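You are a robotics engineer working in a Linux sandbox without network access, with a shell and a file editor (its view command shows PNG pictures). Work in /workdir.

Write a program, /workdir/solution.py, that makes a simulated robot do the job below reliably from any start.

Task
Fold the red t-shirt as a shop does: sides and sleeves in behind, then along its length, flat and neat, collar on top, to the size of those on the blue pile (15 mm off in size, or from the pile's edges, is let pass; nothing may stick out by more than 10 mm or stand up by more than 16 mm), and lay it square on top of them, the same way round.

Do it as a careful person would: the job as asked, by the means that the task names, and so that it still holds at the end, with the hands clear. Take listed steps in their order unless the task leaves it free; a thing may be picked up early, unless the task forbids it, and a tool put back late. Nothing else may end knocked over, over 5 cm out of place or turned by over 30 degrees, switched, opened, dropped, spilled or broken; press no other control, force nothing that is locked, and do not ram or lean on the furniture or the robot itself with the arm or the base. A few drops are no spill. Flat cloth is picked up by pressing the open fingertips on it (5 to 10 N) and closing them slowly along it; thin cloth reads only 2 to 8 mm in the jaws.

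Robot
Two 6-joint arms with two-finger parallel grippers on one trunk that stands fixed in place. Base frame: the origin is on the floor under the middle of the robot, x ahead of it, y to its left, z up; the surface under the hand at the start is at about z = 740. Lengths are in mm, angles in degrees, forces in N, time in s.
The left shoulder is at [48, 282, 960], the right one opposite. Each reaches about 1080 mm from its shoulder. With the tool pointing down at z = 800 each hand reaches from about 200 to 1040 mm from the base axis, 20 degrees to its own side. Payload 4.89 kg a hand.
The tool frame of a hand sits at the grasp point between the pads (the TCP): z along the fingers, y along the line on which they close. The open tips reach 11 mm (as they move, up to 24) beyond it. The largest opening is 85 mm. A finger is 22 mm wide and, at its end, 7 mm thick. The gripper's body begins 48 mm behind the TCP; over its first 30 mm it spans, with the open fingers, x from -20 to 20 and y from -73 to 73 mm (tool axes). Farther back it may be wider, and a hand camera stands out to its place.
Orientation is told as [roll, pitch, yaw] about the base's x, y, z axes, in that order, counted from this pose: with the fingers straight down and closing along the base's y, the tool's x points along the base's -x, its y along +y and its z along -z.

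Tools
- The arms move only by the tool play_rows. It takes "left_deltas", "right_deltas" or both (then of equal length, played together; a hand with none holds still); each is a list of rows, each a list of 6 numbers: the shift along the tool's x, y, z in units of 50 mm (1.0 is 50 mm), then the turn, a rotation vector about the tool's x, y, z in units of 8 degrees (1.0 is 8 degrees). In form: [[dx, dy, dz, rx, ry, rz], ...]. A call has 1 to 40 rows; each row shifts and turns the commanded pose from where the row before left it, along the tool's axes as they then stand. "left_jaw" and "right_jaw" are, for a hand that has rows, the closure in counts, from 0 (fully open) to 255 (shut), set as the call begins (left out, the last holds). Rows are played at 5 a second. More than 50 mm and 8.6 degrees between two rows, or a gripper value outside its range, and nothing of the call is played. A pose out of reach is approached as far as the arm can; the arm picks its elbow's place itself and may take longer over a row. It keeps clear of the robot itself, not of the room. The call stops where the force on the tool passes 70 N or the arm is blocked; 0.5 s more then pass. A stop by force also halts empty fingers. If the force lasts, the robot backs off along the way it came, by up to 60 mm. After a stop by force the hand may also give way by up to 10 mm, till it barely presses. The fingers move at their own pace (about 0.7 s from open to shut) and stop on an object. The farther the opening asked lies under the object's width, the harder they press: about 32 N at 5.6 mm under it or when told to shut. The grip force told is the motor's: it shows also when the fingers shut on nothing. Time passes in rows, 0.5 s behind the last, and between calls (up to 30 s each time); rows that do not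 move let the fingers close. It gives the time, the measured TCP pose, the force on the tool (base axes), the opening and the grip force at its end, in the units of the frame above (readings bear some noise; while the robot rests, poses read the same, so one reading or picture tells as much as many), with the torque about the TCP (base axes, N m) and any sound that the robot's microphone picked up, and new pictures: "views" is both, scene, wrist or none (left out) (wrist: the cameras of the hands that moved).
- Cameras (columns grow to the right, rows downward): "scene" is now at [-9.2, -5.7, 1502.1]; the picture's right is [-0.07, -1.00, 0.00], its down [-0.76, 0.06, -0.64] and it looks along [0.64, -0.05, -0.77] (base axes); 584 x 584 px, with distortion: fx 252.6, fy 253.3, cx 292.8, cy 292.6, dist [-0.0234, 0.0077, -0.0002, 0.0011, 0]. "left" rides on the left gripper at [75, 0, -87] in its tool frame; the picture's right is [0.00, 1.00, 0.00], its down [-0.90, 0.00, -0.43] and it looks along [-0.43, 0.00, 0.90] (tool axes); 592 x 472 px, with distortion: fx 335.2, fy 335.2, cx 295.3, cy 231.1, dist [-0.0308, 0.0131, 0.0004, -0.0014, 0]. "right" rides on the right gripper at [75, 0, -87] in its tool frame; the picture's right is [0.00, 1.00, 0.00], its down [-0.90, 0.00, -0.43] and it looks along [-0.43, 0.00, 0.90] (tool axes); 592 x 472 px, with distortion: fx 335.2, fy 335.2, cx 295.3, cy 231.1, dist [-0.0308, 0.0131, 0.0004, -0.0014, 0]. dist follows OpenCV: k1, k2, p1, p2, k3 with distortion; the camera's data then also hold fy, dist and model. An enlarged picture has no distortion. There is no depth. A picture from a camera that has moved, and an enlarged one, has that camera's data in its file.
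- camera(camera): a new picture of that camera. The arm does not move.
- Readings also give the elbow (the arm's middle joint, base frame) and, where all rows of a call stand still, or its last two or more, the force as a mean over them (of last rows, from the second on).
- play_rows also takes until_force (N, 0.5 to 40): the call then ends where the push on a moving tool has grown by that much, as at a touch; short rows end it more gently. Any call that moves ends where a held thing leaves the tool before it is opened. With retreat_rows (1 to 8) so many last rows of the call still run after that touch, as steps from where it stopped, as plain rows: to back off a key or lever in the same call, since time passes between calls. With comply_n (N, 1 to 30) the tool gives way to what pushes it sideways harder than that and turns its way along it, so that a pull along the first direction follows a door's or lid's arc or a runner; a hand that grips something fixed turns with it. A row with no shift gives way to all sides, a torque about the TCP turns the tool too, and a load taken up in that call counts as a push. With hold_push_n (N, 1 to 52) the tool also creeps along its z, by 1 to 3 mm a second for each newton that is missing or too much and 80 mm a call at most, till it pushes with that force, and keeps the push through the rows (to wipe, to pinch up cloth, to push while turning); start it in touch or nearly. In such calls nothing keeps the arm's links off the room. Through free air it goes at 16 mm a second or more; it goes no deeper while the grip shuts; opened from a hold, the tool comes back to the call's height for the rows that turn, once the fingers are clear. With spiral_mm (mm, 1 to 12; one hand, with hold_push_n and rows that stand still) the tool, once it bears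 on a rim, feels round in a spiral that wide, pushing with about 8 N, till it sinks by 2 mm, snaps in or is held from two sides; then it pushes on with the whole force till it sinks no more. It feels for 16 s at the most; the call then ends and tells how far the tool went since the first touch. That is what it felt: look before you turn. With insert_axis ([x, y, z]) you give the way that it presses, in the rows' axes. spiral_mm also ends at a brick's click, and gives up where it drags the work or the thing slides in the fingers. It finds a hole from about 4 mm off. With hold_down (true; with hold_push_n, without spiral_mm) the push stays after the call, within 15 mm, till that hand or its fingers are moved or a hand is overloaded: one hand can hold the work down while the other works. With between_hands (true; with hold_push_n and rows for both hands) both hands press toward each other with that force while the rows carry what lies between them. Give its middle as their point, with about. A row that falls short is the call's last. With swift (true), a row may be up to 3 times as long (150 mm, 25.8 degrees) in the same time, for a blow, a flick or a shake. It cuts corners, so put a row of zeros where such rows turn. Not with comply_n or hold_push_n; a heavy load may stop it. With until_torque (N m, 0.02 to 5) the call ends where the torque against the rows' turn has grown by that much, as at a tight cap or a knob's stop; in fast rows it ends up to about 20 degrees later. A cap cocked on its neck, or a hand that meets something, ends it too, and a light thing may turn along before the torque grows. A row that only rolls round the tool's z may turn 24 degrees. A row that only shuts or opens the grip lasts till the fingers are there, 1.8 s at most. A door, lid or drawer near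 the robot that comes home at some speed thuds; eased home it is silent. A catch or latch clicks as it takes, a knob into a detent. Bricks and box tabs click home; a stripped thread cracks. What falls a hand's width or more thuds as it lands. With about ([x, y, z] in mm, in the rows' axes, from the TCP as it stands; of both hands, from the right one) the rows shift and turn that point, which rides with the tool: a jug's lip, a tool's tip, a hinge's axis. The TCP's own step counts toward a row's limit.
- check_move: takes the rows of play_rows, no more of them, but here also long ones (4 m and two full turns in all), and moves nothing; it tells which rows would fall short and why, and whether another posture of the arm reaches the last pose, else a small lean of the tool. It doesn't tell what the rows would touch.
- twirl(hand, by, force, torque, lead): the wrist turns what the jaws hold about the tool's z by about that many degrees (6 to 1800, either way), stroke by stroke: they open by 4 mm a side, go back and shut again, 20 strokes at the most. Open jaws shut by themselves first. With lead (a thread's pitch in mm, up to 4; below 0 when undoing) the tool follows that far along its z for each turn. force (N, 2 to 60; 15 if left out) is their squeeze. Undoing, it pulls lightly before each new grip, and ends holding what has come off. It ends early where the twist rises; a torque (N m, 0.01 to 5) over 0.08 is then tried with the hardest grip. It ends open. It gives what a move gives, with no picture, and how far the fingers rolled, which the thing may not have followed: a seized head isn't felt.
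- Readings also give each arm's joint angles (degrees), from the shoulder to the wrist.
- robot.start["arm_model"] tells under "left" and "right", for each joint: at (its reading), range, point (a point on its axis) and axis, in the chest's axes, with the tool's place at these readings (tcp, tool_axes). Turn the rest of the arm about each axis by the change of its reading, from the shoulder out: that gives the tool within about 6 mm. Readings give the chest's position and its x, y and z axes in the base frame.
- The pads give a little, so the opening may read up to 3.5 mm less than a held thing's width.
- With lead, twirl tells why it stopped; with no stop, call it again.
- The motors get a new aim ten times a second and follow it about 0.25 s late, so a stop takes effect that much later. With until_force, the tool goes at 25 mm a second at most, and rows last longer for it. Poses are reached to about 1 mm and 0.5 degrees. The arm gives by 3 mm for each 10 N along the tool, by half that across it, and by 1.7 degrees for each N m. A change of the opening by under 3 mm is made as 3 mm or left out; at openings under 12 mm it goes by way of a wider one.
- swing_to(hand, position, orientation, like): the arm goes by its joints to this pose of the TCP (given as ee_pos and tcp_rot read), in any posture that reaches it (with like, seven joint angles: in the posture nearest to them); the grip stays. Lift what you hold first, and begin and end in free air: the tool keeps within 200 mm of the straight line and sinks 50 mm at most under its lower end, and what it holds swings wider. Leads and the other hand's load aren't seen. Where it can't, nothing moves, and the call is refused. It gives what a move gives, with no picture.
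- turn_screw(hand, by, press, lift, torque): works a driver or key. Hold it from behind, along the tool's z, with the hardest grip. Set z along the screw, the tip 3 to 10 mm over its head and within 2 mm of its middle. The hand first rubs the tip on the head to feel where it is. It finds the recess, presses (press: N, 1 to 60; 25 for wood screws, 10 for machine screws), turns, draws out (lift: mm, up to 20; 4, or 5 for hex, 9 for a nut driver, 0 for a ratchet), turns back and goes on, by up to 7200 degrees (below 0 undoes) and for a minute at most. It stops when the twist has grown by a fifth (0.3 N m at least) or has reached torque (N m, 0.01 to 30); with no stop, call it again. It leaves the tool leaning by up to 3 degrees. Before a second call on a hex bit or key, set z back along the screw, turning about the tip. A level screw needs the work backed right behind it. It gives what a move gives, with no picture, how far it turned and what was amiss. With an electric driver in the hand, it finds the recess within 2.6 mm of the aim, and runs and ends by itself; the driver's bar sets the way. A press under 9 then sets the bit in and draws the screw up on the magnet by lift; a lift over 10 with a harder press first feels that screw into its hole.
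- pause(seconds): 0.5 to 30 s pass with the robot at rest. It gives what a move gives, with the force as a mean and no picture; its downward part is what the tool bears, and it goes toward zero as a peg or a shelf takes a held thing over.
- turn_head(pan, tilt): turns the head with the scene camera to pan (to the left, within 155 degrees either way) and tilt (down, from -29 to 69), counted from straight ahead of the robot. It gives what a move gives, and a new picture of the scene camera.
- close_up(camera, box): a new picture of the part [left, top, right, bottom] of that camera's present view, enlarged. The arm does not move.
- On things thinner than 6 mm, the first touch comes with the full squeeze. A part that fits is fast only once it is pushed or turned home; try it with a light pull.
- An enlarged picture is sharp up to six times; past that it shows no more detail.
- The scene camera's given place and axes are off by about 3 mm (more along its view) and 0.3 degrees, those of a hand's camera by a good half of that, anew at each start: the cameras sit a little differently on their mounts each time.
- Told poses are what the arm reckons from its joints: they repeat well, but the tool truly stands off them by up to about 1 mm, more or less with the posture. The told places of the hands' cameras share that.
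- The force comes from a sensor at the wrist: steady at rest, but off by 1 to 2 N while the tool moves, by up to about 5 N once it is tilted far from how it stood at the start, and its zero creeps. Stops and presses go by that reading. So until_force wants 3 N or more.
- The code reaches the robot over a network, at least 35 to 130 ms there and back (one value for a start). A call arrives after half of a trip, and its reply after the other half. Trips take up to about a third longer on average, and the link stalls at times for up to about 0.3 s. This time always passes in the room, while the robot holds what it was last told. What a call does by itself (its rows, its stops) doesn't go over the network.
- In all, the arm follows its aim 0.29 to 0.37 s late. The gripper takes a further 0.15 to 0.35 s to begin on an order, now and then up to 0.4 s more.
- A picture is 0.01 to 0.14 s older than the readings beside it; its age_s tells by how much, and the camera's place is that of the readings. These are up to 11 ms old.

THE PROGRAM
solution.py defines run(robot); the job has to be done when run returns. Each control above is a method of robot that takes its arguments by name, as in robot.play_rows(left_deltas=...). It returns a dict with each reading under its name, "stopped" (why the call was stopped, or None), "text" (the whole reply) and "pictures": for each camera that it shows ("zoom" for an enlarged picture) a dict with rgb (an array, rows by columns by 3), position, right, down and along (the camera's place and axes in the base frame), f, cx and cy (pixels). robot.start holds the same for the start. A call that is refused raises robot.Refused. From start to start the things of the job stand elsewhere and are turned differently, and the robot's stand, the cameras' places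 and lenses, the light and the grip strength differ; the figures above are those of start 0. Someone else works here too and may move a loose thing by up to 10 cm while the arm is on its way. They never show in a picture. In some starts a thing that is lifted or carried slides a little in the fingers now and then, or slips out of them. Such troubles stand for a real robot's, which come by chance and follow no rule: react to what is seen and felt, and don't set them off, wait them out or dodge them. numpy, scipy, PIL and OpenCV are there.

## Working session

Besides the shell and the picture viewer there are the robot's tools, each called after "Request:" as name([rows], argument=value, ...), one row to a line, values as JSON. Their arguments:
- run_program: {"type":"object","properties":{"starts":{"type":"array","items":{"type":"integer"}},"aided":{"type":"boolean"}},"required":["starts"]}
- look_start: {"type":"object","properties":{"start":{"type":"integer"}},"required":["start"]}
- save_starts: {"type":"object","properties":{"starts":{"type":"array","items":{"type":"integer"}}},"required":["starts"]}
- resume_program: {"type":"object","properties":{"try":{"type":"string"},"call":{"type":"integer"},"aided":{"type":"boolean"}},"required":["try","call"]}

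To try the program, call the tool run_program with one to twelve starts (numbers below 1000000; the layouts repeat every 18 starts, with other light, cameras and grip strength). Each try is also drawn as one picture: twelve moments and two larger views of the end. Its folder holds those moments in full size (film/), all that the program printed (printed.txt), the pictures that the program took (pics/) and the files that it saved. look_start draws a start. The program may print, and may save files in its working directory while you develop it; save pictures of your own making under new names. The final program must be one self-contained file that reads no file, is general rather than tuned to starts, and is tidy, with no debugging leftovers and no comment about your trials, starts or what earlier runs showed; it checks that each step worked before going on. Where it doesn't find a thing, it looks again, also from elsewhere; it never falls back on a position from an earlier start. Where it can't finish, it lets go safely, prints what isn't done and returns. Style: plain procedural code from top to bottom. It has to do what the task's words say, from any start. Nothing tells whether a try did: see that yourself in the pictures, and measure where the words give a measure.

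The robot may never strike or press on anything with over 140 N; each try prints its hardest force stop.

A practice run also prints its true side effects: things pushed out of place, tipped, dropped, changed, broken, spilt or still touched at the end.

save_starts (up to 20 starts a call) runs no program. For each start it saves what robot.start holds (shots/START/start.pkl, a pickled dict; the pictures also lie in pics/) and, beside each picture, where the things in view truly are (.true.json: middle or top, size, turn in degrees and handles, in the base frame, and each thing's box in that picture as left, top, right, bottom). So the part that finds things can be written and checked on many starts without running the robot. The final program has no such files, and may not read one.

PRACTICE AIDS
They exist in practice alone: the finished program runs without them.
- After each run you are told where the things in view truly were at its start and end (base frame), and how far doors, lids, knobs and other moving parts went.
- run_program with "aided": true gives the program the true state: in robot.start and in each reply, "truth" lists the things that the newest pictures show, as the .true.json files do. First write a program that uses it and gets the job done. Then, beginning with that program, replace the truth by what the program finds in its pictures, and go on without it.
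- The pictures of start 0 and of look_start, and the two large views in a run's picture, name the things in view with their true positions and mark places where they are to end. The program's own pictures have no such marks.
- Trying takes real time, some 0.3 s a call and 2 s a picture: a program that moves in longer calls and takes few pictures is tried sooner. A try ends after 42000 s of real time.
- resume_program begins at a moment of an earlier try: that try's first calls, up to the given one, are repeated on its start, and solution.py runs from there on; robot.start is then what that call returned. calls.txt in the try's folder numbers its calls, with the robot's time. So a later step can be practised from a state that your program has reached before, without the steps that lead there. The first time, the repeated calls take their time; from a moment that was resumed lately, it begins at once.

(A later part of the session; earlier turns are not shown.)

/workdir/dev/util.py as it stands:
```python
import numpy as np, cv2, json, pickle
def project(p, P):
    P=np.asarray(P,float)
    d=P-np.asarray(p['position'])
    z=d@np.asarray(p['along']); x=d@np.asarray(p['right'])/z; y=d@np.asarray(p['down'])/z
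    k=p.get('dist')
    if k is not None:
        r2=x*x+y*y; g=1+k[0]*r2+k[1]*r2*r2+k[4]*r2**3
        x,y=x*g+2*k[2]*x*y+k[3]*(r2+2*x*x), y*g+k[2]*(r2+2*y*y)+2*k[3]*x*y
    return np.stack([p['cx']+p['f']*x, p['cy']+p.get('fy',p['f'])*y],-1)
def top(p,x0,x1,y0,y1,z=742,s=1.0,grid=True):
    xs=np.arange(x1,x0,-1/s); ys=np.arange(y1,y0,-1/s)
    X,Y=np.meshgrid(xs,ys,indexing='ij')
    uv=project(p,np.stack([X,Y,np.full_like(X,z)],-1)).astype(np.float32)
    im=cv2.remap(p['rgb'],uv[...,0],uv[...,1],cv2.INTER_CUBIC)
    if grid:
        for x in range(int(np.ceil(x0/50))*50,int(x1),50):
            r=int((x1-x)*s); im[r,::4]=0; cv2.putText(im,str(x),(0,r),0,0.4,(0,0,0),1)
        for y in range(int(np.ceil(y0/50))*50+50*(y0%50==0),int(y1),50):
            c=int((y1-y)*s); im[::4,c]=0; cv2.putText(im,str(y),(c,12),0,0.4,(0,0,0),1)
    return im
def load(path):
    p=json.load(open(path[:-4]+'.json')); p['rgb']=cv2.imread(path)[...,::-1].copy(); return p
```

```bash
cd /workdir; sed -i 's/r=int((x1-x)\*s);/r=min(int((x1-x)*s),im.shape[0]-1);/' dev/util.py
python3 -c "
import sys; sys.path.insert(0,'dev')
from util import *
s=pickle.load(open('shots/0/start.pkl','rb'))
im=top(s['pictures']['scene'],300,1100,-600,500,s=1.2)
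cv2.imwrite('dev/t.png',im[...,::-1])
im=top(s['pictures']['right'],450,900,-500,100,s=2)
cv2.imwrite('dev/t2.png',im[...,::-1])
"
```

```text
(no output)
```

View /workdir/dev/t.png

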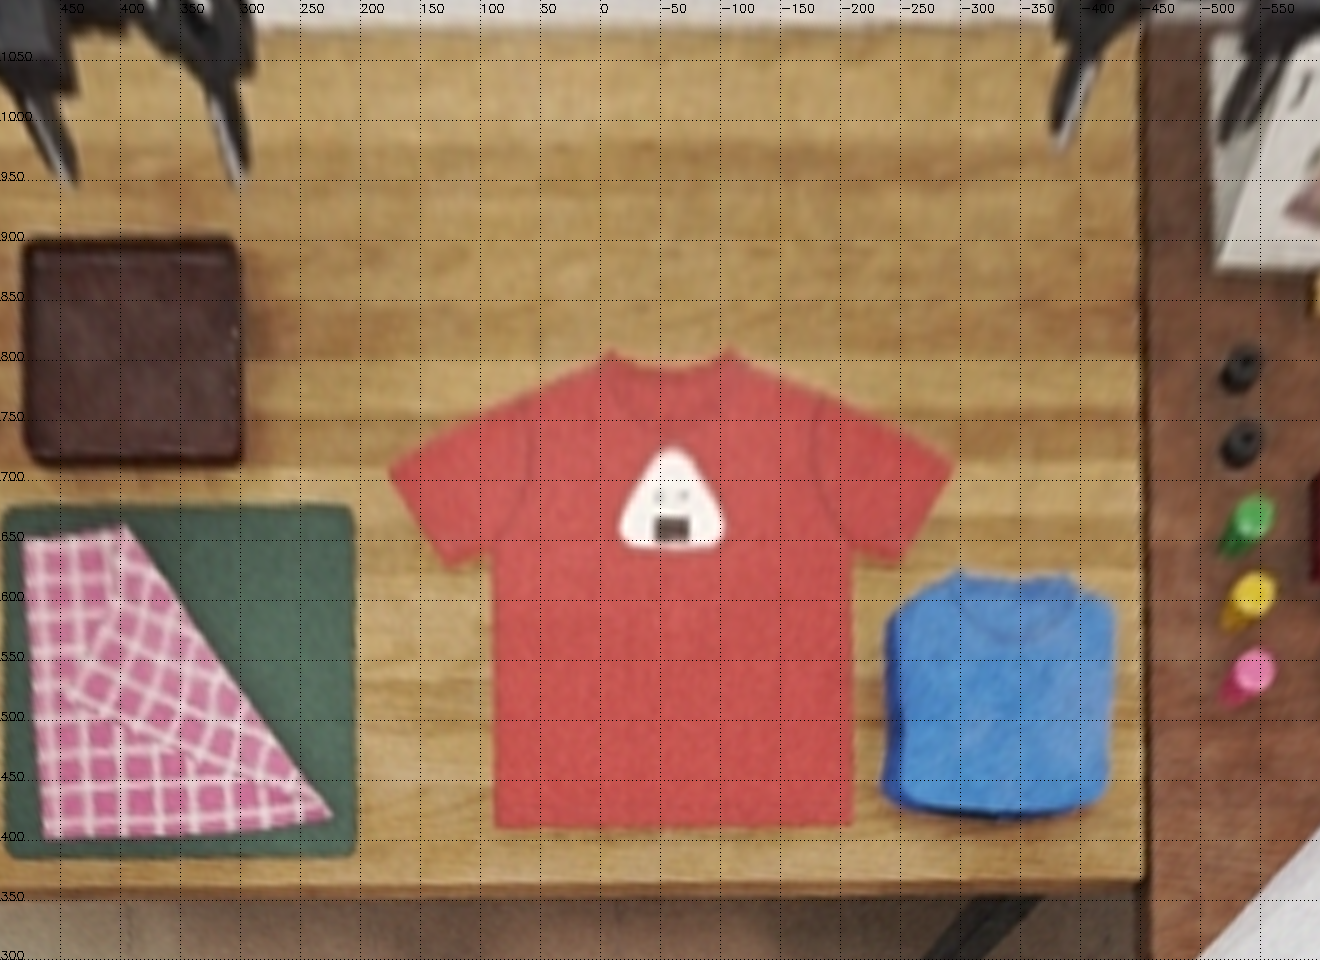

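View /workdir/dev/t2.png

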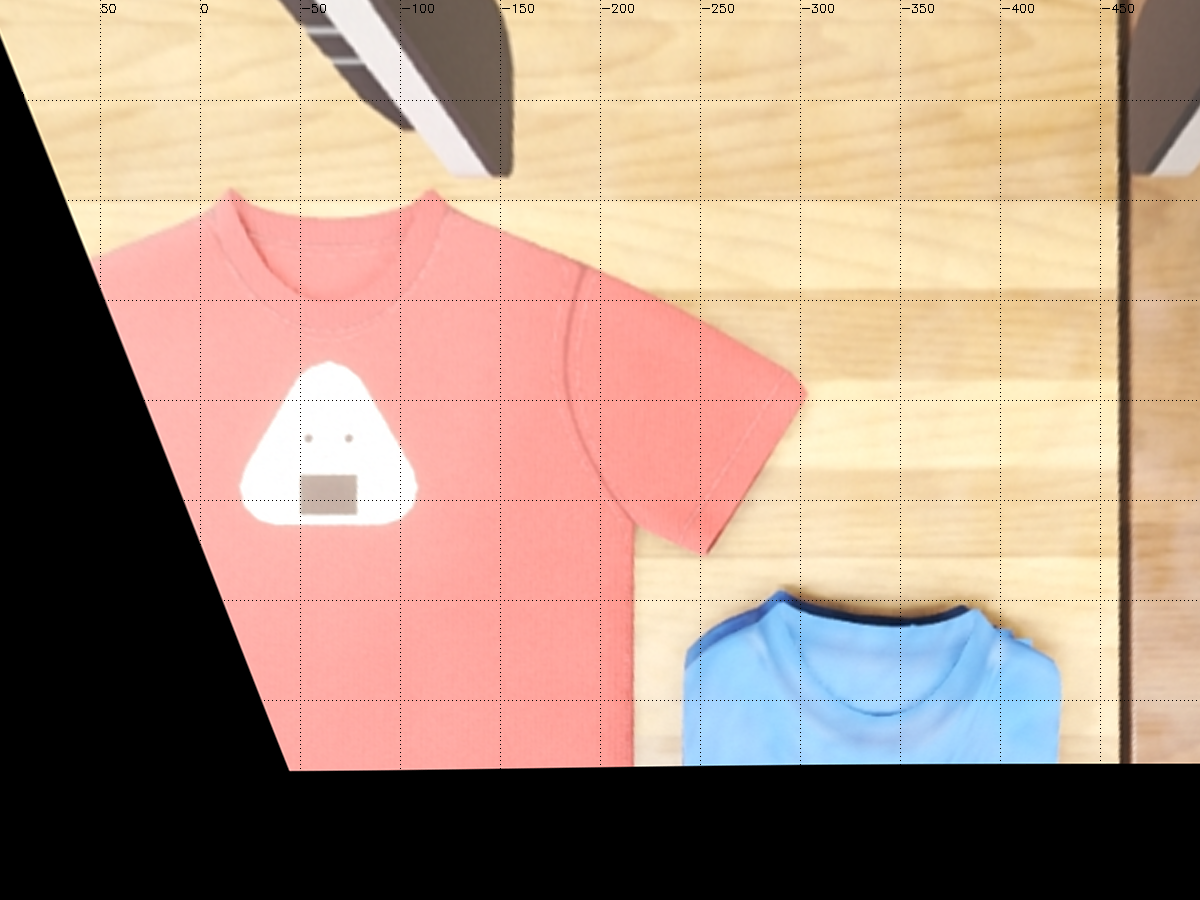

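```bash
cd /workdir; cat > dev/lib.py <<'E'
import time
import numpy as np, cv2
from scipy.spatial.transform import Rotation as Rot

DOWN = np.diag([-1., 1., -1.])
S = {}
HANDS = ('left', 'right')

def axes(roll=0, pitch=0, yaw=0):
    return Rot.from_euler('xyz', [roll, pitch, yaw], degrees=True).as_matrix() @ DOWN

def note(r, tag=''):
    S['r'] = r
    print('%-10s t=%.1f real=%.0f stop=%s' % (tag, r['time'], time.time() - S['t0'], r['stopped']), ' | '.join(
        '%s %s %s F%s o%.1f' % (h[0], r[h + '_ee_pos'], r[h + '_tcp_rot'], r[h + '_force'], r[h + '_opening']) for h in HANDS), flush=True)
    return r

def pose(h):
    return np.array(S['r'][h + '_ee_pos'], float), axes(*S['r'][h + '_tcp_rot'])

def init(robot):
    S['robot'] = robot; S['r'] = robot.start; S['t0'] = time.time()

def rows_for(paths, step, turn=8.0):
    cur = {h: pose(h) for h in paths}
    rows = {h: [] for h in paths}
    for k in range(len(next(iter(paths.values())))):
        leg = {}
        n = 1
        for h in paths:
            p, R = paths[h][k]
            p = np.asarray(p, float)
            R = cur[h][1] if R is None else R
            rv = Rot.from_matrix(cur[h][1].T @ R).as_rotvec()
            leg[h] = (p, R, rv)
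            n = max(n, int(np.ceil(np.linalg.norm(p - cur[h][0]) / step - 1e-6)), int(np.ceil(np.degrees(np.linalg.norm(rv)) / turn)))
        for h in paths:
            p, R, rv = leg[h]
            p0, R0 = cur[h]
            for i in range(n):
                Ri = R0 @ Rot.from_rotvec(rv * i / n).as_matrix()
                rows[h].append([*(Ri.T @ (p - p0) / n / 50), *(np.degrees(rv) / n / 8)])
            cur[h] = (p, R)
    return {h: [[float(v) for v in r] for r in rows[h]] for h in rows}

def go(paths, step=45, jaw=None, tag='go', rest=0, **kw):
    rows = rows_for(paths, step)
    for h in rows: rows[h] += [[0.] * 6] * rest
    n = len(next(iter(rows.values())))
    for i in range(0, n, 40):
        a = {h + '_deltas': rows[h][i:i + 40] for h in rows}
        if jaw is not None:
            a.update({h + '_jaw': int(jaw) for h in rows})
        k = dict(kw)
        if i + 40 < n: k.pop('views', None)
        r = note(S['robot'].play_rows(**a, **k), tag)
        if r['stopped']: break
    return r

def still(hands, n, jaw=None, tag='still', **kw):
    a = {h + '_deltas': [[0.] * 6] * n for h in hands}
    if jaw is not None:
        a.update({h + '_jaw': int(jaw) for h in hands})
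    return note(S['robot'].play_rows(**a, **kw), tag)

def check(paths):
    rows = rows_for(paths, 45)
    r = S['robot'].check_move(**{h + '_deltas': rows[h][:40] for h in rows})
    return r

def jaw_for(mm):
    return int(round(255 * (1 - mm / 85.0)))
E
cat > dev/e1.py <<'E'
def run(robot):
    init(robot)
    L = axes(0, 0, -90); R = axes(0, 0, 90)
    for d in (100, 80, 60, 45):
        for nm, (a, b) in dict(out=(L, R), inn=(R, L), zero=(axes(), axes())).items():
            print(d, nm, check({'left': [([750, -65 + d, 850], a)], 'right': [([750, -65 - d, 850], b)]})['text'][:400])
    r = go({'left': [([755, 25, 800], L)], 'right': [([755, -155, 800], R)]}, jaw=jaw_for(40), views='both')
    print(r['text'])
    r = go({'left': [([755, 25, 735], L)], 'right': [([755, -155, 735], R)]}, step=5, until_force=4, views='wrist')
    print(r['text'])
    r = still(HANDS, 5, hold_push_n=7)
    print(r['text'])
    r = still(HANDS, 8, jaw=255, hold_push_n=7, views='wrist')
    print(r['text'])
    r = go({'left': [([755, 25, 850], L)], 'right': [([755, -155, 850], R)]}, step=20, views='both')
    print(r['text'])
    robot.close_up(camera='scene', box=[220, 220, 400, 370])
E
cat dev/lib.py dev/e1.py > solution.py
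```

```text
(no output)
```

Request:
run_program(starts=[0], aided=true)

```text
start 0: the program ran to its end; ended at 17 s after 18 calls; force stops 0; side effects: child tee is still touched; picture: runs/002_start0/film.png
truly, at the start (base frame, mm): red t-shirt middle [615.0, -65.0, 742.0], its own corners (two of the hem, then the upper outer ends) [[410.0, 86.0, 742.0], [410.0, -215.0, 743.0], [716.0, -295.0, 743.0], [716.0, 166.0, 743.0]], the middle of its top edge [795.0, -65.0, 742.0], 100% lying open; folded blue t-shirt middle [504.0, -330.0, 770.0], turned -92.0 degrees; folded blue t-shirt middle [509.0, -324.0, 750.0], turned -95.0 degrees; pink napkin middle [517.0, 370.0, 746.0], its own corners [[403.0, 461.0, 744.0], [416.0, 218.0, 753.0], [519.0, 444.0, 745.0], [652.0, 476.0, 744.0]], 66% lying open; green knob middle [644.0, -535.0, 755.0], turned -90.0 degrees; yellow knob middle [582.0, -535.0, 755.0], turned -90.0 degrees; thumb nut middle [715.0, -535.0, 749.0], turned -90.0 degrees; napkin tray middle [800.0, 380.0, 749.0], turned -90.0 degrees; pink knob middle [520.0, -535.0, 755.0], turned -90.0 degrees; thumb nut middle [777.0, -535.0, 749.0], turned -90.0 degrees; blue cup lid middle [770.0, 540.0, 755.0], turned -90.0 degrees; heart ring middle [525.0, -645.0, 758.0], turned -78.0 degrees
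truly, at the end (base frame, mm): red t-shirt middle [654.0, -62.0, 765.0], its own corners (two of the hem, then the upper outer ends) [[461.0, 94.0, 742.0], [454.0, -208.0, 742.0], [783.0, -248.0, 752.0], [794.0, 97.0, 748.0]], the middle of its top edge [772.0, -64.0, 803.0], 85% lying open; folded blue t-shirt middle [509.0, -324.0, 750.0], turned -95.0 degrees; folded blue t-shirt middle [504.0, -330.0, 770.0], turned -92.0 degrees; pink napkin middle [517.0, 370.0, 746.0], its own corners [[403.0, 461.0, 744.0], [416.0, 218.0, 753.0], [519.0, 444.0, 745.0], [652.0, 476.0, 744.0]], 66% lying open
que: [-0.04, 0.16, 0.03]
right_opening: 40.5
right_finger_force: 1.3
right_joint angles: [10.5, 48.5, 0.0, 78.4, 126.9, 90.1, -79.3]
right_elbow: [371.9, -354.8, 1242.1]
left joints allow a turn about the tool's z of: [100.0, -240.0]
right joints allow a turn about the tool's z of: [250.0, -90.0]
chest position: [-0.1, -0.1, 960.0]
chest axes: [[1.0, 0.0, 0.0003], [0.0, 1.0, 0.0], [-0.0003, 0.0, 1.0]]
head pan, tilt: [-4.3, 50.0]
still      t=15.6 real=446 stop=None l [755.5, 24.7, 767.2] [0.1, 0.0, -89.9] F[-1.6, -1.4, 6.1] o4.0 | r [755.2, -154.9, 766.3] [0.1, -0.1, 89.8] F[-0.8, 0.3, 5.9] o4.8
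time: 15.6
left_ee_pos: [755.5, 24.7, 767.2]
left_tcp_rot: [0.1, 0.0, -89.9]
left_force: [-1.6, -1.4, 6.1]
left_mean force: [-1.76, -0.48, 7.02]
left_torque: [0.0, -0.07, 0.02]
left_opening: 4.0
left_finger_force: 32.2
left_joint angles: [20.0, 55.1, 0.0, 64.7, 119.8, 90.0, -70.0]
left_elbow: [385.0, 293.9, 1202.9]
right_ee_pos: [755.2, -154.9, 766.3]
right_tcp_rot: [0.1, -0.1, 89.8]
right_force: [-0.8, 0.3, 5.9]
right_mean force: [-1.01, 0.57, 7.11]
right_torque: [-0.01, 0.09, 0.01]
right_opening: 4.8
right_finger_force: 7.2
right_joint angles: [10.5, 48.4, 0.0, 78.2, 126.5, 89.9, -79.3]
right_elbow: [370.8, -355.1, 1242.1]
left joints allow a turn about the tool's z of: [100.0, -240.0]
right joints allow a turn about the tool's z of: [250.0, -90.0]
chest position: [-0.1, -0.1, 960.0]
chest axes: [[1.0, -0.0001, 0.0004], [0.0001, 1.0, 0.0], [-0.0004, 0.0, 1.0]]
head pan, tilt: [-4.3, 50.0]
go         t=17.3 real=484 stop=None l [754.4, 25.3, 846.3] [0.0, 0.0, -89.9] F[-0.3, -0.3, -0.6] o4.0 | r [754.7, -155.1, 846.6] [0.0, -0.2, 90.3] F[0.1, 0.6, -0.6] o4.4
time: 17.3
left_ee_pos: [754.4, 25.3, 846.3]
left_tcp_rot: [0.0, 0.0, -89.9]
left_force: [-0.3, -0.3, -0.6]
left_torque: [-0.09, -0.02, 0.01]
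left_opening: 4.0
left_finger_force: 32.0
left_joint angles: [20.0, 49.7, 0.0, 62.2, 111.9, 90.0, -70.0]
left_elbow: [362.1, 302.9, 1235.0]
right_ee_pos: [754.7, -155.1, 846.6]
right_tcp_rot: [0.0, -0.2, 90.3]
right_force: [0.1, 0.6, -0.6]
right_torque: [0.03, 0.02, 0.0]
right_opening: 4.4
right_finger_force: 7.3
right_joint angles: [10.4, 42.3, 0.0, 76.0, 118.3, 89.8, -79.9]
right_elbow: [340.0, -360.9, 1275.0]
left joints allow a turn about the tool's z of: [100.0, -240.0]
right joints allow a turn about the tool's z of: [250.0, -90.0]
chest position: [0.3, -0.1, 960.0]
chest axes: [[1.0, 0.0, -0.0001], [0.0, 1.0, 0.0], [0.0001, 0.0, 1.0]]
head pan, tilt: [-4.3, 50.0]
```

```bash
cd /workdir; ls runs runs/*; ls runs/002_start0/pics; cat runs/002_start0/calls.txt | cut -c1-200; grep -v -E '^(left|right|chest|head|time)' runs/002_start0/printed.txt | cut -c1-400
```

```text
runs:
002_start0

runs/002_start0:
calls.txt
film
film.png
pics
printed.txt
solution.py
000_left.json
000_left.png
000_right.json
000_right.png
000_scene.json
000_scene.png
013_left.json
013_left.png
013_right.json
013_right.png
013_scene.json
013_scene.png
014_left.json
014_left.png
014_right.json
014_right.png
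016_left.json
016_left.png
016_right.json
016_right.png
018_left.json
018_left.png
018_right.json
018_right.png
018_scene.json
018_scene.png
019_zoom.json
019_zoom.png
1 0.1 s check_move
2 0.2 s check_move
3 0.3 s check_move
4 0.3 s check_move
5 0.4 s check_move
6 0.5 s check_move
7 0.6 s check_move
8 0.7 s check_move
9 0.7 s check_move
10 0.8 s check_move
11 0.9 s check_move
12 1.0 s check_move
13 4.2 s play_rows
14 6.8 s play_rows
15 8.5 s play_rows
16 15.6 s play_rows
17 17.3 s play_rows
18 17.4 s close_up
100 out every row is in reach
100 inn every row is in reach
100 zero every row is in reach
80 out every row is in reach
80 inn every row is in reach
80 zero every row is in reach
60 out every row is in reach
60 inn every row is in reach
60 zero every row is in reach
45 out every row is in reach
45 inn every row is in reach
45 zero every row is in reach
go         t=4.2 real=16 stop=None l [755.5, 23.8, 799.8] [0.0, -0.1, -89.9] F[-0.2, 0.4, -0.7] o40.0 | r [755.6, -155.1, 800.1] [-0.1, 0.1, 89.8] F[0.3, -0.1, 0.0] o40.0
go         t=6.8 real=39 stop=stopped in row 10 (right hand): the force on the tool changed by as much as was asked; the commanded pose now lies on the row's line, as far along as the tool got l [755.7, 25.2, 766.0] [-0.1, -0.1, -90.0] F[0.2, -0.1, 1.4] o40.5 | r [754.9, -155.2, 764.9] [-0.1, 0.1, 89.7] F[0.1, 0.0, 1.7] o40.0
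stopped in row 10 (right hand): the force on the tool changed by as much as was asked; the commanded pose now lies on the row's line, as far along as the tool got
still      t=8.5 real=75 stop=None l [755.7, 25.0, 764.9] [0.0, -0.1, -90.0] F[-0.3, 0.3, 6.5] o40.5 | r [755.1, -155.1, 764.5] [-0.1, 0.1, 89.8] F[-0.7, -0.3, 6.1] o40.5
still      t=15.6 real=446 stop=None l [755.5, 24.7, 767.2] [0.1, 0.0, -89.9] F[-1.6, -1.4, 6.1] o4.0 | r [755.2, -154.9, 766.3] [0.1, -0.1, 89.8] F[-0.8, 0.3, 5.9] o4.8
go         t=17.3 real=484 stop=None l [754.4, 25.3, 846.3] [0.0, 0.0, -89.9] F[-0.3, -0.3, -0.6] o4.0 | r [754.7, -155.1, 846.6] [0.0, -0.2, 90.3] F[0.1, 0.6, -0.6] o4.4
```

View /workdir/runs/002_start0/film.png

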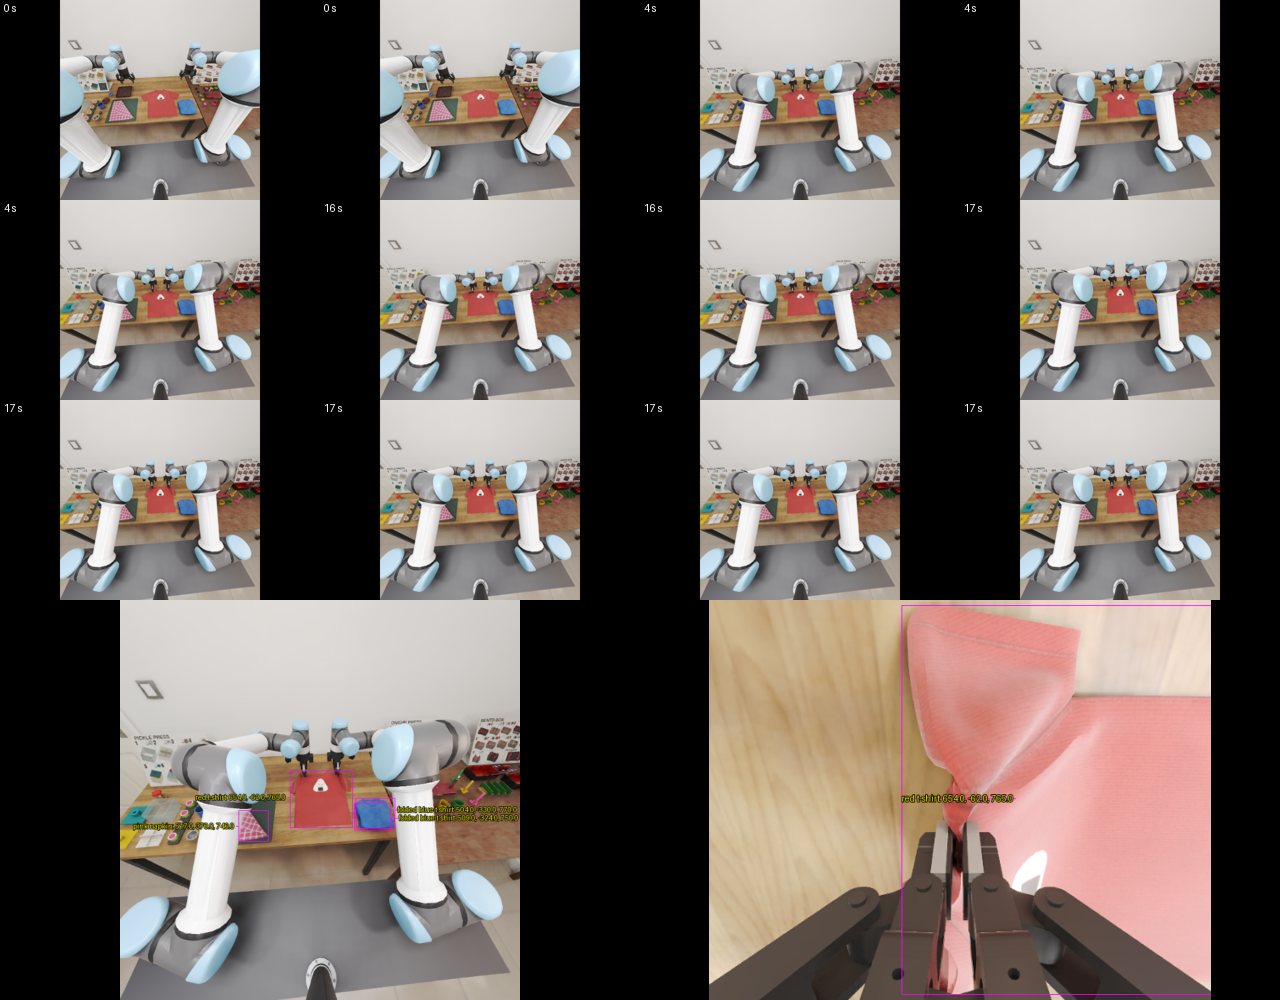

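```bash
cd /workdir; cat > dev/mont.py <<'E'
import sys, cv2, numpy as np, glob, os
# mont.py out cols width files...
out, cols, w = sys.argv[1], int(sys.argv[2]), int(sys.argv[3])
ims=[]
for f in sys.argv[4:]:
    im=cv2.imread(f)
    if im is None: continue
    im=cv2.resize(im,(w,int(im.shape[0]*w/im.shape[1])),interpolation=cv2.INTER_AREA)
    parts=f.split('/')
    lab=(parts[1] if len(parts)>2 else '')+' '+os.path.basename(f)[:-4]
    cv2.putText(im,lab,(3,14),0,0.45,(255,255,255),3); cv2.putText(im,lab,(3,14),0,0.45,(0,0,0),1)
    ims.append(im)
rows=[]
for i in range(0,len(ims),cols):
    r=ims[i:i+cols]; h=max(a.shape[0] for a in r)
    r=[np.pad(a,((0,h-a.shape[0]),(0,0),(0,0))) for a in r]
    r=np.hstack(r); rows.append(np.pad(r,((0,0),(0,cols*w-r.shape[1]),(0,0))))
cv2.imwrite(out,np.vstack(rows))
E
P=runs/002_start0/pics; python3 dev/mont.py dev/t.png 3 500 $P/013_left.png $P/014_left.png $P/016_left.png $P/016_right.png $P/018_right.png $P/019_zoom.png; cat $P/019_zoom.json; ls runs/002_start0/film; python3 -c "
import cv2; print(cv2.imread('$P/019_zoom.png').shape)"
```

```text
{"position": [-9.3, -5.7, 1502.1], "right": [-0.0745, -0.9972, 0.0], "down": [-0.7635, 0.0571, -0.6433], "along": [0.6415, -0.048, -0.7656], "f": 815.6, "cx": 236.1, "cy": 284.1, "age_s": 0.091}00_0s.png
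01_0s.png
02_4s.png
03_4s.png
04_4s.png
05_16s.png
06_16s.png
07_17s.png
08_17s.png
09_17s.png
10_17s.png
11_17s.png
(584, 584, 3)
```

View /workdir/dev/t.png

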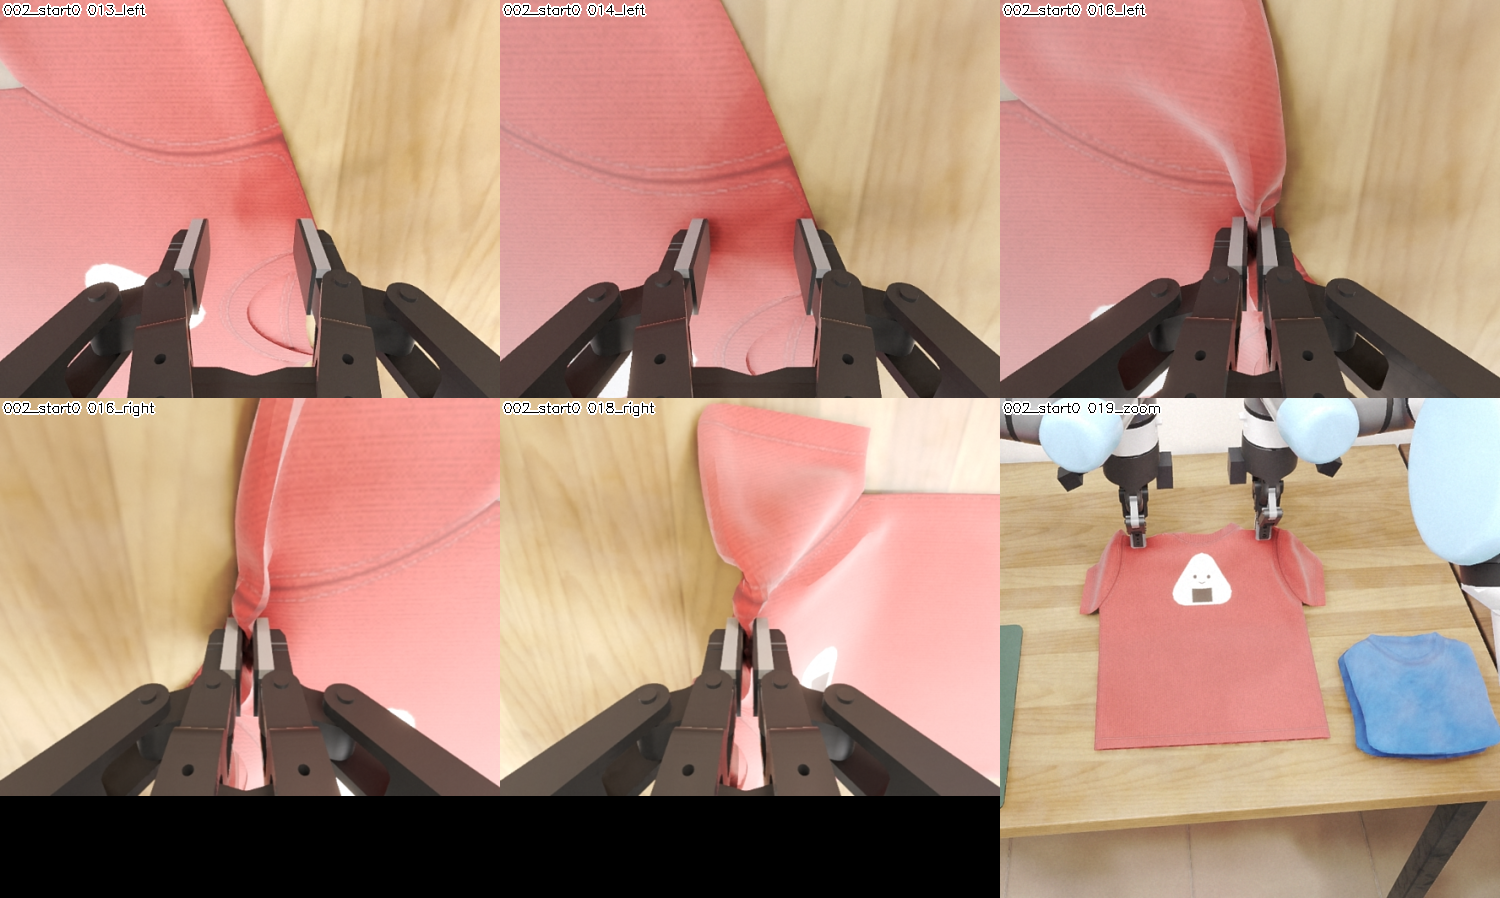

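```bash
cd /workdir; cat >> dev/lib.py <<'E'

def zoom(box=None):
    p = S['robot'].start['pictures']['scene']
    return S['robot'].close_up(camera='scene', box=box or [205, 215, 415, 385])

def zoom_at(x0, x1, y0, y1, z=745):
    p = S['scene']
    P = np.array([[x, y, z] for x in (x0, x1) for y in (y0, y1)], float) - p['position']
    u = p['cx'] + p['f'] * (P @ p['right']) / (P @ p['along']); v = p['cy'] + p['f'] * (P @ p['down']) / (P @ p['along'])
    r = S['robot'].close_up(camera='scene', box=[int(u.min()), int(v.min()), int(u.max()), int(v.max())])
    for t in r.get('truth', []) or []:
        if 'shirt' in t['name']: print('   ', {k: v for k, v in t.items() if k not in ('box', 'corners')})
    return r
E
cat > dev/e2.py <<'E'
def run(robot):
    init(robot); S['scene'] = robot.start['pictures']['scene']
    print('wall clock', time.strftime('%H:%M:%S'))
    tr = robot.start['truth']
    tr = tr['things'] if isinstance(tr, dict) else tr
    yaw = [t for t in tr if t['name'].startswith('folded blue') and t['centre'][2] > 760][0]['yaw']
    var = {-92: 0, -86: 1, -98: 2}[int(yaw)]
    opening, bite = [(38, 30), (38, 30), (28, 20)][var]
    x0, c = 410, -65
    us, uh = 287, 18
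    vs, vh = 222 - bite + opening / 2, 150 - bite + opening / 2
    Z = axes()
    go({'left': [([x0 + us, c + vs, 900], Z), ([x0 + us, c + vs, 772], Z)], 'right': [([x0 + uh, c + vh, 900], Z), ([x0 + uh, c + vh, 772], Z)]}, step=49, jaw=jaw_for(opening))
    still(HANDS, 4, hold_push_n=7 if var == 0 else 5, views='wrist')
    if var == 0:
        still(HANDS, 2, jaw=255, hold_push_n=7, views='wrist')
    else:
        still(HANDS, 2, jaw=255, views='wrist')
    def both(mid, th, phi, tilt=0):
        d = np.array([np.cos(np.radians(th)), np.sin(np.radians(th)), 0]); n = np.array([-d[1], d[0], 0])
        t = n * np.cos(np.radians(phi)) + np.array([0, 0, np.sin(np.radians(phi))])
        mid = np.array(mid, float)
        R = axes(tilt, 0, th)
        return (mid + d * (us - uh) / 2 + t * (vs - vh), R), (mid - d * (us - uh) / 2, R)
    def path(ks):
        ps = [both(*k) for k in ks]
        return {'left': [p[0] for p in ps], 'right': [p[1] for p in ps]}
    m = x0 + (us + uh) / 2
    go(path([([m, c + vh - 5, 810], 0, 35)]), step=30, jaw=255, views='wrist')
    ym = c - 160 + (us + uh) / 2
    go(path([([m, c + 60, 950], 0, 75), ([m - 40, c, 1100], 20, 90), ([440, ym, 1150], 60, 90), ([345, ym, 1150], 90, 90)]), step=40, views='scene')
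    go(path([([380, ym, 1105], 90, 95), ([520, ym, 975], 90, 110), ([660, ym, 860], 90, 135), ([740, ym, 795], 90, 160), ([760, ym, 775], 90, 180)]), step=35, views='both')
    zoom_at(340, 900, c - 280, c + 300)
    F = 760 - (vh - 90)
    ks = []
    for a in (30, 60, 90, 120, 150, 180):
        r = vh - 90
        ks.append(([F + r * np.cos(np.radians(a)), ym, 775 + 0.7 * r * np.sin(np.radians(a))], 90, 180 - a))
    go(path(ks), step=35, views='wrist')
    zoom_at(340, 900, c - 280, c + 300)
    still(HANDS, 1, jaw=jaw_for(30), views='wrist')
    (pl, Rl), (pr, Rr) = pose('left'), pose('right')
    go({'left': [(pl + [0, 0, 60], None), (pl + [0, 150, 200], None)], 'right': [(pr + [0, 0, 60], None), (pr + [0, -150, 200], None)]}, step=49, views='wrist')
    zoom_at(340, 900, c - 280, c + 300)
    print('wall clock', time.strftime('%H:%M:%S'))
E
cat dev/lib.py dev/e2.py > solution.py
```

```text
(no output)
```

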